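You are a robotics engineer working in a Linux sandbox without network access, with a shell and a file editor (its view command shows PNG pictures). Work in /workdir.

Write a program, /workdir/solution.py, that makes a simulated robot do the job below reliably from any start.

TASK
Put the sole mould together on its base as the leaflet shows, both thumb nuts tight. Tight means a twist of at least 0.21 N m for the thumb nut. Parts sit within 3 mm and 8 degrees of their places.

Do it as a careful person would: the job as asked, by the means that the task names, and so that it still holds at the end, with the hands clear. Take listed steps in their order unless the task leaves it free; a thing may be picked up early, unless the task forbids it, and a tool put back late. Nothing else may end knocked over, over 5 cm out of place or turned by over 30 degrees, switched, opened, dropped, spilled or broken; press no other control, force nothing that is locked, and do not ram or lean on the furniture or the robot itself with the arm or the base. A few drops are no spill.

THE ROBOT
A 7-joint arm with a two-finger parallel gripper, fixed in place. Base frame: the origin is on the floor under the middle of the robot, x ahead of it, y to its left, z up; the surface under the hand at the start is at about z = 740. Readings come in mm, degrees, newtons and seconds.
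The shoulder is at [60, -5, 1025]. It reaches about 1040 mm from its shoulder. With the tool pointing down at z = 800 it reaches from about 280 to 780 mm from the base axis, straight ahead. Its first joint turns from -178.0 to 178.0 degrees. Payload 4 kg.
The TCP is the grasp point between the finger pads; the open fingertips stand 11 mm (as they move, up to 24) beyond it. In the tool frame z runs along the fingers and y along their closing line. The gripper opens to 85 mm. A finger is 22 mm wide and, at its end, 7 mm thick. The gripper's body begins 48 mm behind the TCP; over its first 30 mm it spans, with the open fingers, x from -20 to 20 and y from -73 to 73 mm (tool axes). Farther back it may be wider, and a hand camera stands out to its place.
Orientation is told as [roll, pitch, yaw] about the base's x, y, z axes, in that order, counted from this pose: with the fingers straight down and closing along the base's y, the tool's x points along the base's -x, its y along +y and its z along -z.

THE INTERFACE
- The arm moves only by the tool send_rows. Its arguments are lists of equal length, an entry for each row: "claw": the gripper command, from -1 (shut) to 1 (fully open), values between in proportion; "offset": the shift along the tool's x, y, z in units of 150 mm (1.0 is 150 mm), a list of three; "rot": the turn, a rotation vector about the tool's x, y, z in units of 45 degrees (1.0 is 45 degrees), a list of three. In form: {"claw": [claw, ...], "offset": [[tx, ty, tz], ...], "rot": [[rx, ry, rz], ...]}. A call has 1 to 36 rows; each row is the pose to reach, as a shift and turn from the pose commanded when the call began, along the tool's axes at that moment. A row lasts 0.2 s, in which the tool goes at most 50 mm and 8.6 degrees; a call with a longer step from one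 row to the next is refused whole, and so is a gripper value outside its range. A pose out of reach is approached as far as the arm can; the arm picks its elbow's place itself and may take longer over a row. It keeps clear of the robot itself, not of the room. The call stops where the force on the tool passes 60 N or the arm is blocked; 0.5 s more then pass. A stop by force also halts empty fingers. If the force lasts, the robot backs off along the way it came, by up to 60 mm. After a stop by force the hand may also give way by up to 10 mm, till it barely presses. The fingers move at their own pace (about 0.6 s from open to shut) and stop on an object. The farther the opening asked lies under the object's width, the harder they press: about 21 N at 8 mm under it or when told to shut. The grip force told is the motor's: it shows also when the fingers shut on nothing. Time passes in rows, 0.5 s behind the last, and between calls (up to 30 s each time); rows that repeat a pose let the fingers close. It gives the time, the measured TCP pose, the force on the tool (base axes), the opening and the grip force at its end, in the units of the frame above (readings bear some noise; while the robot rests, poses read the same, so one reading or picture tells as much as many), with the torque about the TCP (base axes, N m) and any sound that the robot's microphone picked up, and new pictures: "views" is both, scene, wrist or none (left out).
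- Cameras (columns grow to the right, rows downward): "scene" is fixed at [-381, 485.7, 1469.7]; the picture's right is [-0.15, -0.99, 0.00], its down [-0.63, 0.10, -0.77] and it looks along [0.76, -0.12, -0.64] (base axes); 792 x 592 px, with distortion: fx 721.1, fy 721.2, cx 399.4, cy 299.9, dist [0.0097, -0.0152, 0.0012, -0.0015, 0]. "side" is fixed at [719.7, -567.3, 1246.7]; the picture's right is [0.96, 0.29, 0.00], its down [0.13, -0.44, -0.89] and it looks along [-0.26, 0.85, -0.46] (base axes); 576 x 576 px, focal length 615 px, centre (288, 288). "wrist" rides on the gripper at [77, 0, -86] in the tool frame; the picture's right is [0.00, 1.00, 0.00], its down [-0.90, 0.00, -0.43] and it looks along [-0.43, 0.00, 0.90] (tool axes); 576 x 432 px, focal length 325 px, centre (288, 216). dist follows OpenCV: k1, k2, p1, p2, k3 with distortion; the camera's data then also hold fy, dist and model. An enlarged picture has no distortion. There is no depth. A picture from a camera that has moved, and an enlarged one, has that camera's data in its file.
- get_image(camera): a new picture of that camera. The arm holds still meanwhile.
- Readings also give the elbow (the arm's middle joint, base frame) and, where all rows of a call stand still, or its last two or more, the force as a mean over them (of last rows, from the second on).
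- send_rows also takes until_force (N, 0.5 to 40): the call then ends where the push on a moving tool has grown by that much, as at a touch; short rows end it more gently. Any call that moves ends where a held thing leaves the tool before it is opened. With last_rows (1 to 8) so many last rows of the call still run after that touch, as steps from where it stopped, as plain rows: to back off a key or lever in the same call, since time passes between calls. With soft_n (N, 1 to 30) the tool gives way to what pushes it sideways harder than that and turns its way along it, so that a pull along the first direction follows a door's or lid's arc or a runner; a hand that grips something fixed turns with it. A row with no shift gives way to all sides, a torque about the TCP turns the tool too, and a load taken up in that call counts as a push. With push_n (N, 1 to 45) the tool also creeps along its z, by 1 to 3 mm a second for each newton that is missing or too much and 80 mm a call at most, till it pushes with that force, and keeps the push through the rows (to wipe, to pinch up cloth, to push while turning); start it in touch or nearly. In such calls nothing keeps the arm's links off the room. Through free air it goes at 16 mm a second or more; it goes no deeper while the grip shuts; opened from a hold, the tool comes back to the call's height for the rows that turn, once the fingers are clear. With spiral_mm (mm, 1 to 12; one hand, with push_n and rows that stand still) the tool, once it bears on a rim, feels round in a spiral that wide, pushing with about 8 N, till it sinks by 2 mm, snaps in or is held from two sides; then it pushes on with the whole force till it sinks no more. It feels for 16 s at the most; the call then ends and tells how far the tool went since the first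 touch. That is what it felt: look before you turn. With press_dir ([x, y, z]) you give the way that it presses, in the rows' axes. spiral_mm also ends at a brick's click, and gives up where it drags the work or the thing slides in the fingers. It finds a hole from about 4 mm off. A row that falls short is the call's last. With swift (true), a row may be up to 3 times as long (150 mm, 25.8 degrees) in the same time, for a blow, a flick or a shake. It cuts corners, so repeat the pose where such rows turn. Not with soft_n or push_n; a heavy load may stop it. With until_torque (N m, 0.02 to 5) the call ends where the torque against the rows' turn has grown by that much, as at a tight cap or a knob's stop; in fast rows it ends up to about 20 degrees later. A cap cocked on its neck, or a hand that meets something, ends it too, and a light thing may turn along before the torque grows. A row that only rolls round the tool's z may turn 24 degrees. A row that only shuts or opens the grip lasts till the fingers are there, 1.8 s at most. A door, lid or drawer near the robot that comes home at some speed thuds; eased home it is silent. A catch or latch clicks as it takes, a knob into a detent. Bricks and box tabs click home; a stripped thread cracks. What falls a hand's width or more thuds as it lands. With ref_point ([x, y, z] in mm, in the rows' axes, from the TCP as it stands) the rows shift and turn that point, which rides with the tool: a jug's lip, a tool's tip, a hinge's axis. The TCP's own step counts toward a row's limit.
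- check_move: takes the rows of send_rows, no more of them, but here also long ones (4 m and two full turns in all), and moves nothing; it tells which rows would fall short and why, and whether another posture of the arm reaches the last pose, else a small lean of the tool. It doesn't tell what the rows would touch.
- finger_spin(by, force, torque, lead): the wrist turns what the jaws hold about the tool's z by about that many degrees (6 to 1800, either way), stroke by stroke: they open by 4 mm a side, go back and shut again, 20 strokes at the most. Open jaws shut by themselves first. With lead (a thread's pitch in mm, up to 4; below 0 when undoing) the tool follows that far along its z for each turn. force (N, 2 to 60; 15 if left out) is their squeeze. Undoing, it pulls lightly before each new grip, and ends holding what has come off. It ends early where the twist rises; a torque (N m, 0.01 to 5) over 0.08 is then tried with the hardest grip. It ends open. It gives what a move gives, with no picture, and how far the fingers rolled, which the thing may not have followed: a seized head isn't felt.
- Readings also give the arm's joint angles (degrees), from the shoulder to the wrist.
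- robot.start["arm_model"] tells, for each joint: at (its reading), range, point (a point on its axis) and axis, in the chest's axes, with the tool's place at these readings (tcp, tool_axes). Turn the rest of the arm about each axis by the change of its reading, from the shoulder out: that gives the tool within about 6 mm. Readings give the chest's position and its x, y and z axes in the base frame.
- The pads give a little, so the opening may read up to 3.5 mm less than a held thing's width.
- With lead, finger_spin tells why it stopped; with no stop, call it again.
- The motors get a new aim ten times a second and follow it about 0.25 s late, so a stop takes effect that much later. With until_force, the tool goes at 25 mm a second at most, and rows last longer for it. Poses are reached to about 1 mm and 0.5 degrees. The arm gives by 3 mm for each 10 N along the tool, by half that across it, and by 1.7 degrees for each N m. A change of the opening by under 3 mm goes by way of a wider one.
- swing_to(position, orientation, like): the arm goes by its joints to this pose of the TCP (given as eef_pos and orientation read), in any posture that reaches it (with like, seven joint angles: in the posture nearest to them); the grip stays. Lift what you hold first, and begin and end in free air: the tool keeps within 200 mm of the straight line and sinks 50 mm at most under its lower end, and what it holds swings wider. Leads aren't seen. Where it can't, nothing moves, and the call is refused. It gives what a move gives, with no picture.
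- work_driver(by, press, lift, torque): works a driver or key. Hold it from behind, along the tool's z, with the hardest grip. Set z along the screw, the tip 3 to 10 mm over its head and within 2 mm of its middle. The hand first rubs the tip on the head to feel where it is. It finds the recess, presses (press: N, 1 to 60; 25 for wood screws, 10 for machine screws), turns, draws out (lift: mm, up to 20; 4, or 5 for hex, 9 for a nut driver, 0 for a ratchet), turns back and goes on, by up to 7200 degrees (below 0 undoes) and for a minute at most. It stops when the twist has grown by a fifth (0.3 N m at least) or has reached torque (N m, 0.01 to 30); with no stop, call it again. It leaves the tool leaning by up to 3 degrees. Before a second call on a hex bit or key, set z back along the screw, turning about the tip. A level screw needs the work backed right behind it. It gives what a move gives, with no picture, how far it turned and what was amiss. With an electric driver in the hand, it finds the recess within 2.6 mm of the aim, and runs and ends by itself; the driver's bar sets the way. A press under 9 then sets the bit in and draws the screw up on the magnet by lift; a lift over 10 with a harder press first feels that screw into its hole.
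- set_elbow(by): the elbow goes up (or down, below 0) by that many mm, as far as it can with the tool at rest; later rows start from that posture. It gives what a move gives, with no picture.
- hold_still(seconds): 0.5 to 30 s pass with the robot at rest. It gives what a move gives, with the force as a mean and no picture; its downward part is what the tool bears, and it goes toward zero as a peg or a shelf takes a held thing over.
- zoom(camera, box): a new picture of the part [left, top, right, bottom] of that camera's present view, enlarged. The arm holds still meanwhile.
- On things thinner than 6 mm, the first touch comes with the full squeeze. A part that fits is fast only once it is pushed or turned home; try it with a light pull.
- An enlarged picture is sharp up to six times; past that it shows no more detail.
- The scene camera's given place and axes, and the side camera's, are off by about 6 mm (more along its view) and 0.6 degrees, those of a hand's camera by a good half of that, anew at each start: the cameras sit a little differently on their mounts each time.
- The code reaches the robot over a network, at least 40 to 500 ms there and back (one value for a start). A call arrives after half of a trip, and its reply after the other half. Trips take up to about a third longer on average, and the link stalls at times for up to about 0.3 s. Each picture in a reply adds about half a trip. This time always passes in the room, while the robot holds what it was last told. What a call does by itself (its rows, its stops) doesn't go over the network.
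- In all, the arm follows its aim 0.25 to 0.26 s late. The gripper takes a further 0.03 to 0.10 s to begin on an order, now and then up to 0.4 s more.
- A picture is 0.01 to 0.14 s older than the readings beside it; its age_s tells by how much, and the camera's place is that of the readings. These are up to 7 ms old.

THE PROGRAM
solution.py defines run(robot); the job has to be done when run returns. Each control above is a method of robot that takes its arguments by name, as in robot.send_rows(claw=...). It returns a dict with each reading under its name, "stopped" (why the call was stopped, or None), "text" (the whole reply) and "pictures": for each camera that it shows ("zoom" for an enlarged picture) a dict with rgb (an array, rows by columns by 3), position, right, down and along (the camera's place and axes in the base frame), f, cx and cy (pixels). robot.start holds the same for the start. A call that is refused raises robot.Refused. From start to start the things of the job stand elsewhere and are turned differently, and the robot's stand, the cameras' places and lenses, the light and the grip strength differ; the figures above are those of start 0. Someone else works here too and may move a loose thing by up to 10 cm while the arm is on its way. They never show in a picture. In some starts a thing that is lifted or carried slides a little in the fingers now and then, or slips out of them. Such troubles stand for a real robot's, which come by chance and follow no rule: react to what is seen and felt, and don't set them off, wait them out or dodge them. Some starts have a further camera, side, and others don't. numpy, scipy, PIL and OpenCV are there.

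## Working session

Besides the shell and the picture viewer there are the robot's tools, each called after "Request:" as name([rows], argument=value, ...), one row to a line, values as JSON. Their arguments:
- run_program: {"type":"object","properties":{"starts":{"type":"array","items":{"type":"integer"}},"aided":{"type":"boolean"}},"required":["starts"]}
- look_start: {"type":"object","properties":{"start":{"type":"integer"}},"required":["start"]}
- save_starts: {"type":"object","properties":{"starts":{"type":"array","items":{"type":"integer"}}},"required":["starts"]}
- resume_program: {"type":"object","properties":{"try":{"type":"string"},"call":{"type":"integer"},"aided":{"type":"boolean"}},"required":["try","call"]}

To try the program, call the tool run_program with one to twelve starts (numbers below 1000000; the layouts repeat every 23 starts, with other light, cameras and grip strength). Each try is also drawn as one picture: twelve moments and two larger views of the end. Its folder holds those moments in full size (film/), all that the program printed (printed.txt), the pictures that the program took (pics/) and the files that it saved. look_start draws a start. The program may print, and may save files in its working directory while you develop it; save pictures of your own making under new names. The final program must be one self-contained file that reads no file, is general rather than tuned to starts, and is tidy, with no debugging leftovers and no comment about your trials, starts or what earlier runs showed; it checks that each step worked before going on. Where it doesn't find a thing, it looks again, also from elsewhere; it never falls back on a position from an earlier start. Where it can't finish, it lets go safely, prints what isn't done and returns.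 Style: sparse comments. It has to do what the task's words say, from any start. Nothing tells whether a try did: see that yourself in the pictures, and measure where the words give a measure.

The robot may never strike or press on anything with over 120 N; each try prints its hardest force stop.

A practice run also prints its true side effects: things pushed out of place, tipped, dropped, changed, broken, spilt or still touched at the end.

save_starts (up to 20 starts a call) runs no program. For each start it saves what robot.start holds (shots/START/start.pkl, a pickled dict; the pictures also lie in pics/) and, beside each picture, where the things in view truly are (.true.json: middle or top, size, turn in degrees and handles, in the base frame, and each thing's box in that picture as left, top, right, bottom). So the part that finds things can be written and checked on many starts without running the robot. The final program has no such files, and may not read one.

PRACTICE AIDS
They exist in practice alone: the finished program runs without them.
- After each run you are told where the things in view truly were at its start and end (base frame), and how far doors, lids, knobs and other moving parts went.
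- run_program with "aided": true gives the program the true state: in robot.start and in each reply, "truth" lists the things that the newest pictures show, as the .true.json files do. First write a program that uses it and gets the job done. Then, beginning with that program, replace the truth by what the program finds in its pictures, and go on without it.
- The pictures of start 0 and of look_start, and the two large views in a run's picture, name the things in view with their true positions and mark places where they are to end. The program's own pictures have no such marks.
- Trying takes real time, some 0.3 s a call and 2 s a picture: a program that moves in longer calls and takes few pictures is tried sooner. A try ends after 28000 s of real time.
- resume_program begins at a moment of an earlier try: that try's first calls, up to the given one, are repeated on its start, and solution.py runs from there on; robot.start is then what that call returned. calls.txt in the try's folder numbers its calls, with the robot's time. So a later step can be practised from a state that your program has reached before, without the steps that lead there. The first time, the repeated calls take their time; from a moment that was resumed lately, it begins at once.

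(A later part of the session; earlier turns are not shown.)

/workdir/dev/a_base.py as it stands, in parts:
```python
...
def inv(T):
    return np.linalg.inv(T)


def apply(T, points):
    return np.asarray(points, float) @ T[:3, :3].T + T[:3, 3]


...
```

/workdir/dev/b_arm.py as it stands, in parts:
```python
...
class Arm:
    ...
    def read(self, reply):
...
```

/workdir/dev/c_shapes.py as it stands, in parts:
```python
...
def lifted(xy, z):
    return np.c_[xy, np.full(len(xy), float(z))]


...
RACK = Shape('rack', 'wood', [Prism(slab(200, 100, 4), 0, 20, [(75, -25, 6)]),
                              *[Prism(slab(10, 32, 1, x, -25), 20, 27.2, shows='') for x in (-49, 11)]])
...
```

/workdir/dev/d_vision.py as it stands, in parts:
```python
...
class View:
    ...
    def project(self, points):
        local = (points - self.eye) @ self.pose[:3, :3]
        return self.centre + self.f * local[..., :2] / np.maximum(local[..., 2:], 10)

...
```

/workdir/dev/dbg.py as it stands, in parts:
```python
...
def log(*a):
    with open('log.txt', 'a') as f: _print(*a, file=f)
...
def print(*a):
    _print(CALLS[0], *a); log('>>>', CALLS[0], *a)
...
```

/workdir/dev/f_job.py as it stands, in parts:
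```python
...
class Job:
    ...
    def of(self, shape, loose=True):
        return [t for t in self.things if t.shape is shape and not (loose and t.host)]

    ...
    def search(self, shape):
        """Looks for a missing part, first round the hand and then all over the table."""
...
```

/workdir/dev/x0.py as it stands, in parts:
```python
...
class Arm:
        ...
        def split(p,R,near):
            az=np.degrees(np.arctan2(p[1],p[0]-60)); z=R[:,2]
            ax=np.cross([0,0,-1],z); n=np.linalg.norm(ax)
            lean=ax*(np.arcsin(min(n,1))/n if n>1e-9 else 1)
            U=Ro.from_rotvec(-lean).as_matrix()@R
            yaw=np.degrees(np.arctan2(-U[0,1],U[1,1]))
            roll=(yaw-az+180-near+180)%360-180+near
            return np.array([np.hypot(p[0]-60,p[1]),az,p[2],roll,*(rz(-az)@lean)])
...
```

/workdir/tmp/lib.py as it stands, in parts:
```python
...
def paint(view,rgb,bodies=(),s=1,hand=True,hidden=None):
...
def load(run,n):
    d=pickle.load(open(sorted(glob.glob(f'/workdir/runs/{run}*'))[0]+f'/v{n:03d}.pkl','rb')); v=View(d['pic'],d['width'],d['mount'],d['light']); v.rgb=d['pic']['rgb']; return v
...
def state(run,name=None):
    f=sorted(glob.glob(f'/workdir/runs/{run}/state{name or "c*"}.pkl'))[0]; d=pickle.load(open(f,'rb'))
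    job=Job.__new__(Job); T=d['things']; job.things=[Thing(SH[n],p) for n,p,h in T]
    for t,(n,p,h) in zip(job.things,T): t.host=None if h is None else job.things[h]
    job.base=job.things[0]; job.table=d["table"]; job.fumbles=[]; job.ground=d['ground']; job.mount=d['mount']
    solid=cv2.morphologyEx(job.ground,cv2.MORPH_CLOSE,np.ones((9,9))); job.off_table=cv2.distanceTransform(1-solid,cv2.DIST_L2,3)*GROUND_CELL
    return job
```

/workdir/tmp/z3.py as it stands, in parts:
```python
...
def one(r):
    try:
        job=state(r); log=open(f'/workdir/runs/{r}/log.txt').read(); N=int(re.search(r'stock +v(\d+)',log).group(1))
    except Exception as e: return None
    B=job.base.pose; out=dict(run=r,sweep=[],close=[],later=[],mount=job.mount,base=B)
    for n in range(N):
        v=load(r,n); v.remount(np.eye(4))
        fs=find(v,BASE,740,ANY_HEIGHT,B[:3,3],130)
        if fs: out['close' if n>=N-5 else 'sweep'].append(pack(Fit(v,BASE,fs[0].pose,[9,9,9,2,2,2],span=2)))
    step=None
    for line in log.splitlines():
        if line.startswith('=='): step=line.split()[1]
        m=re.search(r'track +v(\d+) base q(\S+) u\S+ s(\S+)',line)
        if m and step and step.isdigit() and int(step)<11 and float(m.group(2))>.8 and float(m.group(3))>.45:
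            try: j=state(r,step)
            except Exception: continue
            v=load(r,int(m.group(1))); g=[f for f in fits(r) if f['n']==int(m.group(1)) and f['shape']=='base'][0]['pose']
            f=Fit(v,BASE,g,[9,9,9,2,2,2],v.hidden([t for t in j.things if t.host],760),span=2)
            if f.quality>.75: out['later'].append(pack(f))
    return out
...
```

View /workdir/runs/028_start38/film.png

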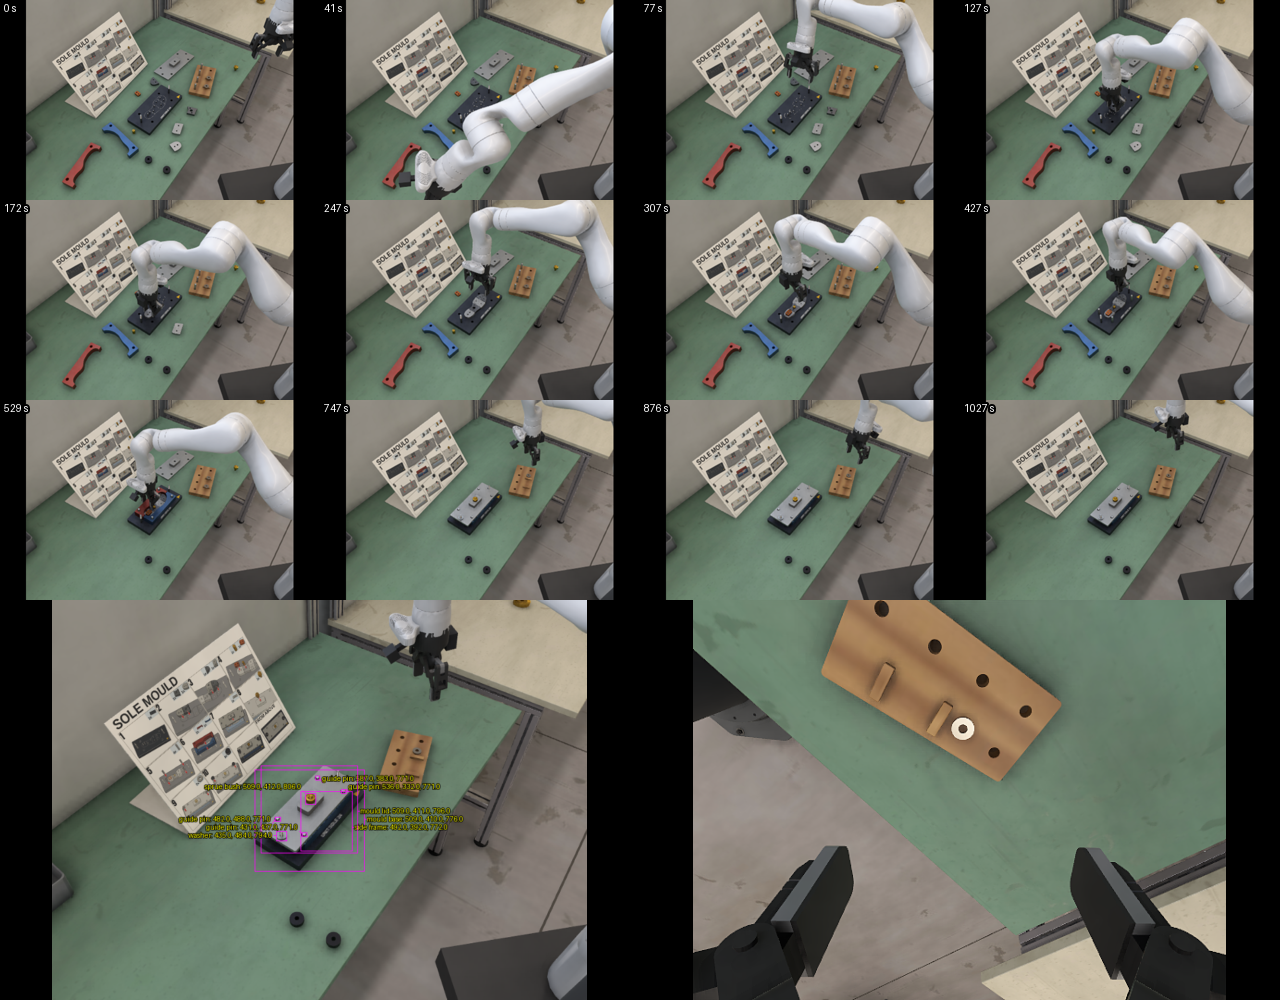

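```bash
cd /workdir/tmp; cat > z9.py <<'E'
from lib import *
import re,os
for r in [r.split('/')[-1] for r in sorted(glob.glob('/workdir/runs/02[1-8]*'))]:
    try: j=state(r); L=open(f'/workdir/runs/{r}/log.txt').read().splitlines()
    except Exception: continue
    rack=[t for t in j.things if t.shape is RACK]
    for i,l in enumerate(L):
        m=re.search(r'seen +v(\d+) washer',l)
        if m and i+1<len(L) and 'grip' in L[i+1] and rack and ' 76' in l[-8:]:
            try: v=load(r,int(m.group(1)))
            except Exception: continue
            y=(inv(rack[0].pose)@v.tool)[:3,1]
            print(r,f'table {j.table:.1f} dir {abs(np.degrees(np.arctan(y[1]/y[0]))):.0f}',L[i-1][12:50],'|',re.sub(r'\] \[.*?\]',']',L[i+1][12:],1)[:70])
E
OMP_NUM_THREADS=1 python3 z9.py; python3 -c "
import json
d=json.load(open('/workdir/shots/15/pics/000_scene.true.json')); print(d.keys()); [print(t) for t in d['things'] if t['name'] in ('washer','guide pin') or 'rack' in t['name'] or 'block' in t['name']]"; cat > z10.py <<'E'
from lib import *
ims=[]
for n in (63,64,67,68,69,65):
    v=load('028_start38',n); j=state('028_start38','15'); rk=j.of(RACK)[0]
    c=v.project(apply(rk.pose,[20,-25,27])); s=5; im=paint(v,v.rgb,[],s,hand=False)
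    for p in RACK.prisms[:2]:
        for z in (p.low,p.high): cv2.polylines(im,[(v.project(apply(rk.pose,lifted(p.outline,z)))*s).astype(np.int32)],True,(0,0,255))
    x,y=(c*s).astype(int); im=np.pad(im,((300,300),(300,300),(0,0))); ims.append(im[y:y+600,x:x+600])
cv2.imwrite('a.png',np.vstack([np.hstack(ims[:3]),np.hstack(ims[3:])]))
E
OMP_NUM_THREADS=1 python3 z10.py
```

```text
021_start0 table 740.2 dir 45 cost 0.39 w22 tilt 0 lean 0 open 38  | err [-0.7  0.4  0.9] F [ 0.1  0.4 -0.6] w 21.9 21.3 t 628.6
021_start0 table 740.2 dir 45 cost 0.39 w22 tilt 0 lean 0 open 38  | err [ 0.7 -0.5  1.2] F [-0.4  0.1  2.6] w 21.8 20.8 t 660.8
021_start11 table 740.3 dir 60 cost 0.89 w22 tilt 8 lean 0 open 38  | err [ 0.3 -0.3  0.7] F [0.8 0.5 3. ] w 21.6 22.4 t 1265.8
021_start11 table 740.3 dir 45 cost 0.39 w22 tilt 0 lean 0 open 38  | err [-0.8  0.2  0.8] F [-1.1  0.4  1. ] w 21.7 23.0 t 1296.6
021_start12 table 740.2 dir 90 cost 0.39 w22 tilt 0 lean 0 open 38  | err [0.2 0.4 0.3] F [-0.2  1.   2.4] w 21.9 35.9 t 657.1
021_start12 table 740.2 dir 90 cost 0.39 w22 tilt 0 lean 0 open 38  | err [0.  0.7 0.5] F [-0.2  0.1  1.1] w 22.0 35.8 t 692.0
021_start13 table 740.0 dir 60 cost 0.39 w22 tilt 0 lean 0 open 38  | err [-0.2  0.1  1.1] F [ 0.3 -0.4  1.8] w 21.7 21.7 t 654.5
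021_start13 table 740.0 dir 60 cost 0.91 w22 tilt 8 lean 0 open 38  | err [0.8 0.8 0.3] F [0.8 1.  1.7] w 21.6 21.5 t 690.9
021_start3 table 740.1 dir 45 cost 0.39 w22 tilt 0 lean 0 open 38  | err [ 2.2 -0.7  1. ] F [0.  0.5 4. ] w 22.0 31.2 t 586.2
021_start3 table 740.1 dir 45 cost 0.46 w22 tilt 0 lean 0 open 38  | err [-0.8 -0.6  1.4] F [-1.8 -0.3  3.2] w 21.8 30.5 t 619.7
021_start5 table 739.7 dir 30 cost 0.39 w22 tilt 0 lean 0 open 38  | err [-0.3 -0.   1.2] F [-0.5  0.2  2.5] w 20.4 35.8 t 542.1
021_start5 table 739.7 dir 30 cost 0.39 w22 tilt 0 lean 0 open 38  | err [ 1.5 -0.   1.1] F [0.  0.3 3.1] w 20.2 35.9 t 572.6
021_start6 table 740.1 dir 60 cost 0.39 w22 tilt 0 lean 0 open 38  | err [-0.   0.8  1.2] F [ 0.5 -0.4  0.4] w 21.1 42.8 t 893.5
021_start6 table 740.1 dir 60 cost 0.39 w22 tilt 0 lean 0 open 38  | err [ 0.6 -0.1  0.9] F [ 0.2 -0.3  3.4] w 21.1 42.8 t 929.7
021_start7 table 739.8 dir 30 cost 0.39 w22 tilt 0 lean 0 open 38  | err [ 0.4 -0.1  0.5] F [-0.6 -0.5  1.6] w 20.3 41.6 t 593.9
021_start7 table 739.8 dir 15 cost 0.47 w22 tilt 0 lean 0 open 38  | err [-0.5 -0.3  0.7] F [-0.7  0.  -0.1] w 21.5 41.5 t 625.2
021_start8 table 739.9 dir 45 cost 0.39 w22 tilt 0 lean 0 open 38  | err [ 0.2 -0.1  1.6] F [-0.1  0.7  3.3] w 21.9 23.6 t 778.2
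021_start8 table 739.9 dir 45 cost 0.39 w22 tilt 0 lean 0 open 38  | err [0.3 0.6 1.5] F [-0.3  0.2  3.1] w 22.0 24.2 t 812.3
021_start9 table 740.3 dir 45 cost 0.47 w22 tilt 0 lean 0 open 38  | err [-0.4 -0.3  1.2] F [0.7 0.4 2.8] w 21.6 29.6 t 653.2
021_start9 table 740.3 dir 45 cost 0.39 w22 tilt 0 lean 0 open 38  | err [-0.   0.   0.6] F [ 1.1 -0.1 -0.5] w 21.5 30.0 t 684.7
022_start14 table 740.3 dir 30 cost 0.39 w22 tilt 0 lean 0 open 38  | err [ 0.1 -1.   0.7] F [ 0.1 -1.4  4. ] w 20.6 39.1 t 383.4
022_start16 table 740.0 dir 45 cost 0.39 w22 tilt 0 lean 0 open 38  | err [ 0.2 -0.4  0.8] F [-0.1  0.1  1.6] w 21.9 32.8 t 502.6
022_start17 table 739.2 dir 75 cost 0.39 w22 tilt 0 lean 0 open 38  | err [1.  0.1 1.9] F [ 0.8 -0.2  3.4] w 21.1 33.4 t 350.1
022_start18 table 740.0 dir 45 cost 0.39 w22 tilt 0 lean 0 open 38  | err [1.  0.5 1.4] F [ 0.2 -0.8  2.6] w 22.1 25.3 t 384.2
025_start3 table 739.1 dir 45 cost 0.39 w22 tilt 0 lean 0 open 38  | err [ 1.9 -1.7  2.3] F [ 0.2 -0.1  4.3] w 22.0 30.8 t 681.7
026_start7 table 739.6 dir 30 cost 0.39 w22 tilt 0 lean 0 open 38  | err [0.2 0.4 0.5] F [-0.5  0.2  1.6] w 20.4 42.3 t 1519.1
026_start7 table 739.6 dir 15 cost 0.47 w22 tilt 0 lean 0 open 38  | err [ 0.3 -0.5 -0. ] F [ 0.3  0.1 -0.6] w 21.5 42.0 t 1599.9
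027_start10 table 738.9 dir 45 cost 0.39 w22 tilt 0 lean 0 open 38  | err [ 0.4 -0.3  2.6] F [0.8 0.6 3.2] w 22.1 41.6 t 517.4
027_start10 table 738.9 dir 45 cost 0.39 w22 tilt 0 lean 0 open 38  | err [-1.1 -0.5  2.6] F [0.3 0.1 3.5] w 21.8 40.7 t 589.8
027_start12 table 739.7 dir 90 cost 0.39 w22 tilt 0 lean 0 open 38  | err [-0.5  0.4  0.6] F [0.  0.2 0.8] w 21.9 36.0 t 702.7
027_start12 table 739.7 dir 90 cost 0.39 w22 tilt 0 lean 0 open 38  | err [ 0.1 -0.   0.4] F [-0.6  1.1  1.2] w 22.1 36.0 t 737.7
027_start2 table 740.0 dir 60 cost 0.39 w22 tilt 0 lean 0 open 38  | err [ 0.1 -0.4  0.6] F [-0.5 -0.6  1. ] w 21.4 43.8 t 581.2
027_start2 table 740.0 dir 60 cost 0.39 w22 tilt 0 lean 0 open 38  | err [ 0.7 -0.4  0.6] F [0.7 1.2 0.4] w 21.2 43.7 t 612.0
028_start26 table 739.6 dir 45 cost 0.39 w22 tilt 0 lean 0 open 38  | err [ 0.4 -0.   2. ] F [0.6 0.7 3.7] w 22.0 28.7 t 710.1
028_start26 table 739.6 dir 45 cost 0.45 w22 tilt 0 lean 0 open 38  | err [ 0.1 -0.2  1.8] F [0.6 1.3 2.1] w 21.9 29.1 t 744.3
028_start27 table 739.9 dir 30 cost 0.39 w22 tilt 0 lean 0 open 38  | err [-0.1 -0.7  1.1] F [-0.1  0.2  3.6] w 20.4 44.6 t 645.1
028_start27 table 739.9 dir 30 cost 0.39 w22 tilt 0 lean 0 open 38  | err [-0.6  1.3  1.2] F [-0.2 -0.1  2.1] w 20.1 44.7 t 675.5
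028_start31 table 740.8 dir 45 cost 0.39 w22 tilt 0 lean 0 open 38  | err [-0.7  0.2  0.8] F [-0.2  0.6 -0.2] w 22.0 20.6 t 564.7
028_start31 table 740.8 dir 45 cost 0.39 w22 tilt 0 lean 0 open 38  | err [-0.4 -0.4  1.6] F [0.5 0.4 2.9] w 21.9 20.9 t 594.4
028_start34 table 740.7 dir 60 cost 0.89 w22 tilt 8 lean 0 open 38  | err [ 0.5 -0.   0.9] F [0.5 0.2 0.6] w 21.5 25.6 t 671.1
028_start34 table 740.7 dir 45 cost 0.39 w22 tilt 0 lean 0 open 38  | err [-0.2 -0.4  0.4] F [ 0.3  0.2 -0.6] w 21.8 26.0 t 702.9
028_start37 table 740.0 dir 30 cost 0.39 w22 tilt 0 lean 0 open 38  | err [-0.3 -1.5  0.2] F [1.1 0.7 0.5] w 20.2 21.7 t 605.2
028_start37 table 740.0 dir 30 cost 0.39 w22 tilt 0 lean 0 open 38  | err [0.8 0.3 1.3] F [ 0.3 -0.8  3.7] w 20.5 21.9 t 681.1
028_start38 table 741.4 dir 30 cost 0.39 w22 tilt 0 lean 0 open 38  | err [-0.8  0.6  0.3] F [ 0.  -1.   0.5] w 20.1 31.5 t 616.0
028_start38 table 741.4 dir 30 cost 0.39 w22 tilt 0 lean 0 open 38  | err [-0.7  0.3  1.4] F [-0.6 -1.   0.2] w 0.1 23.4 t 648.2
028_start39 table 740.2 dir 45 cost 0.39 w22 tilt 0 lean 0 open 38  | err [ 0.6 -0.2  1.1] F [ 0.6 -0.5  1.1] w 21.8 29.7 t 634.7
028_start39 table 740.2 dir 30 cost 0.39 w22 tilt 0 lean 0 open 38  | err [0.3 0.2 0.3] F [ 0.4  0.1 -0.1] w 20.3 29.5 t 668.2
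028_start41 table 740.6 dir 45 cost 0.39 w22 tilt 0 lean 0 open 38  | err [0.  1.4 1. ] F [-0.7 -0.5  3.7] w 21.9 25.4 t 592.9
028_start41 table 740.6 dir 45 cost 0.61 w22 tilt 0 lean 0 open 38  | err [ 0.2 -1.3  2. ] F [0.4 0.5 2.1] w 22.1 25.8 t 626.7
dict_keys(['time_s', 'things'])
{'name': 'guide pin', 'centre': [588.0, 208.0, 769.0], 'size': [10.0, 10.0, 51.0], 'yaw': -27.0, 'tilt': 0, 'foot_top_z': [744.0, 795.0], 'box': [515, 249, 525, 266]}
{'name': 'guide pin', 'centre': [632.0, 185.0, 769.0], 'size': [10.0, 10.0, 51.0], 'yaw': -27.0, 'tilt': 0, 'foot_top_z': [744.0, 795.0], 'box': [527, 227, 537, 245]}
{'name': 'guide pin', 'centre': [677.0, 162.0, 769.0], 'size': [10.0, 10.0, 51.0], 'yaw': -27.0, 'tilt': 0, 'foot_top_z': [744.0, 795.0], 'box': [539, 206, 548, 224]}
{'name': 'guide pin', 'centre': [722.0, 140.0, 769.0], 'size': [10.0, 10.0, 51.0], 'yaw': -27.0, 'tilt': 0, 'foot_top_z': [744.0, 795.0], 'box': [548, 187, 558, 204]}
{'name': 'washer', 'centre': [587.0, 152.0, 769.0], 'size': [22.0, 22.0, 4.0], 'yaw': -27.0, 'tilt': 0, 'foot_top_z': [767.0, 771.0], 'box': [548, 255, 562, 267]}/workdir/tmp/z9.py:13: DeprecationWarning: 'count' is passed as positional argument
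  print(r,f'table {j.table:.1f} dir {abs(np.degrees(np.arctan(y[1]/y[0]))):.0f}',L[i-1][12:50],'|',re.sub(r'\] \[.*?\]',']',L[i+1][12:],1)[:70])
```

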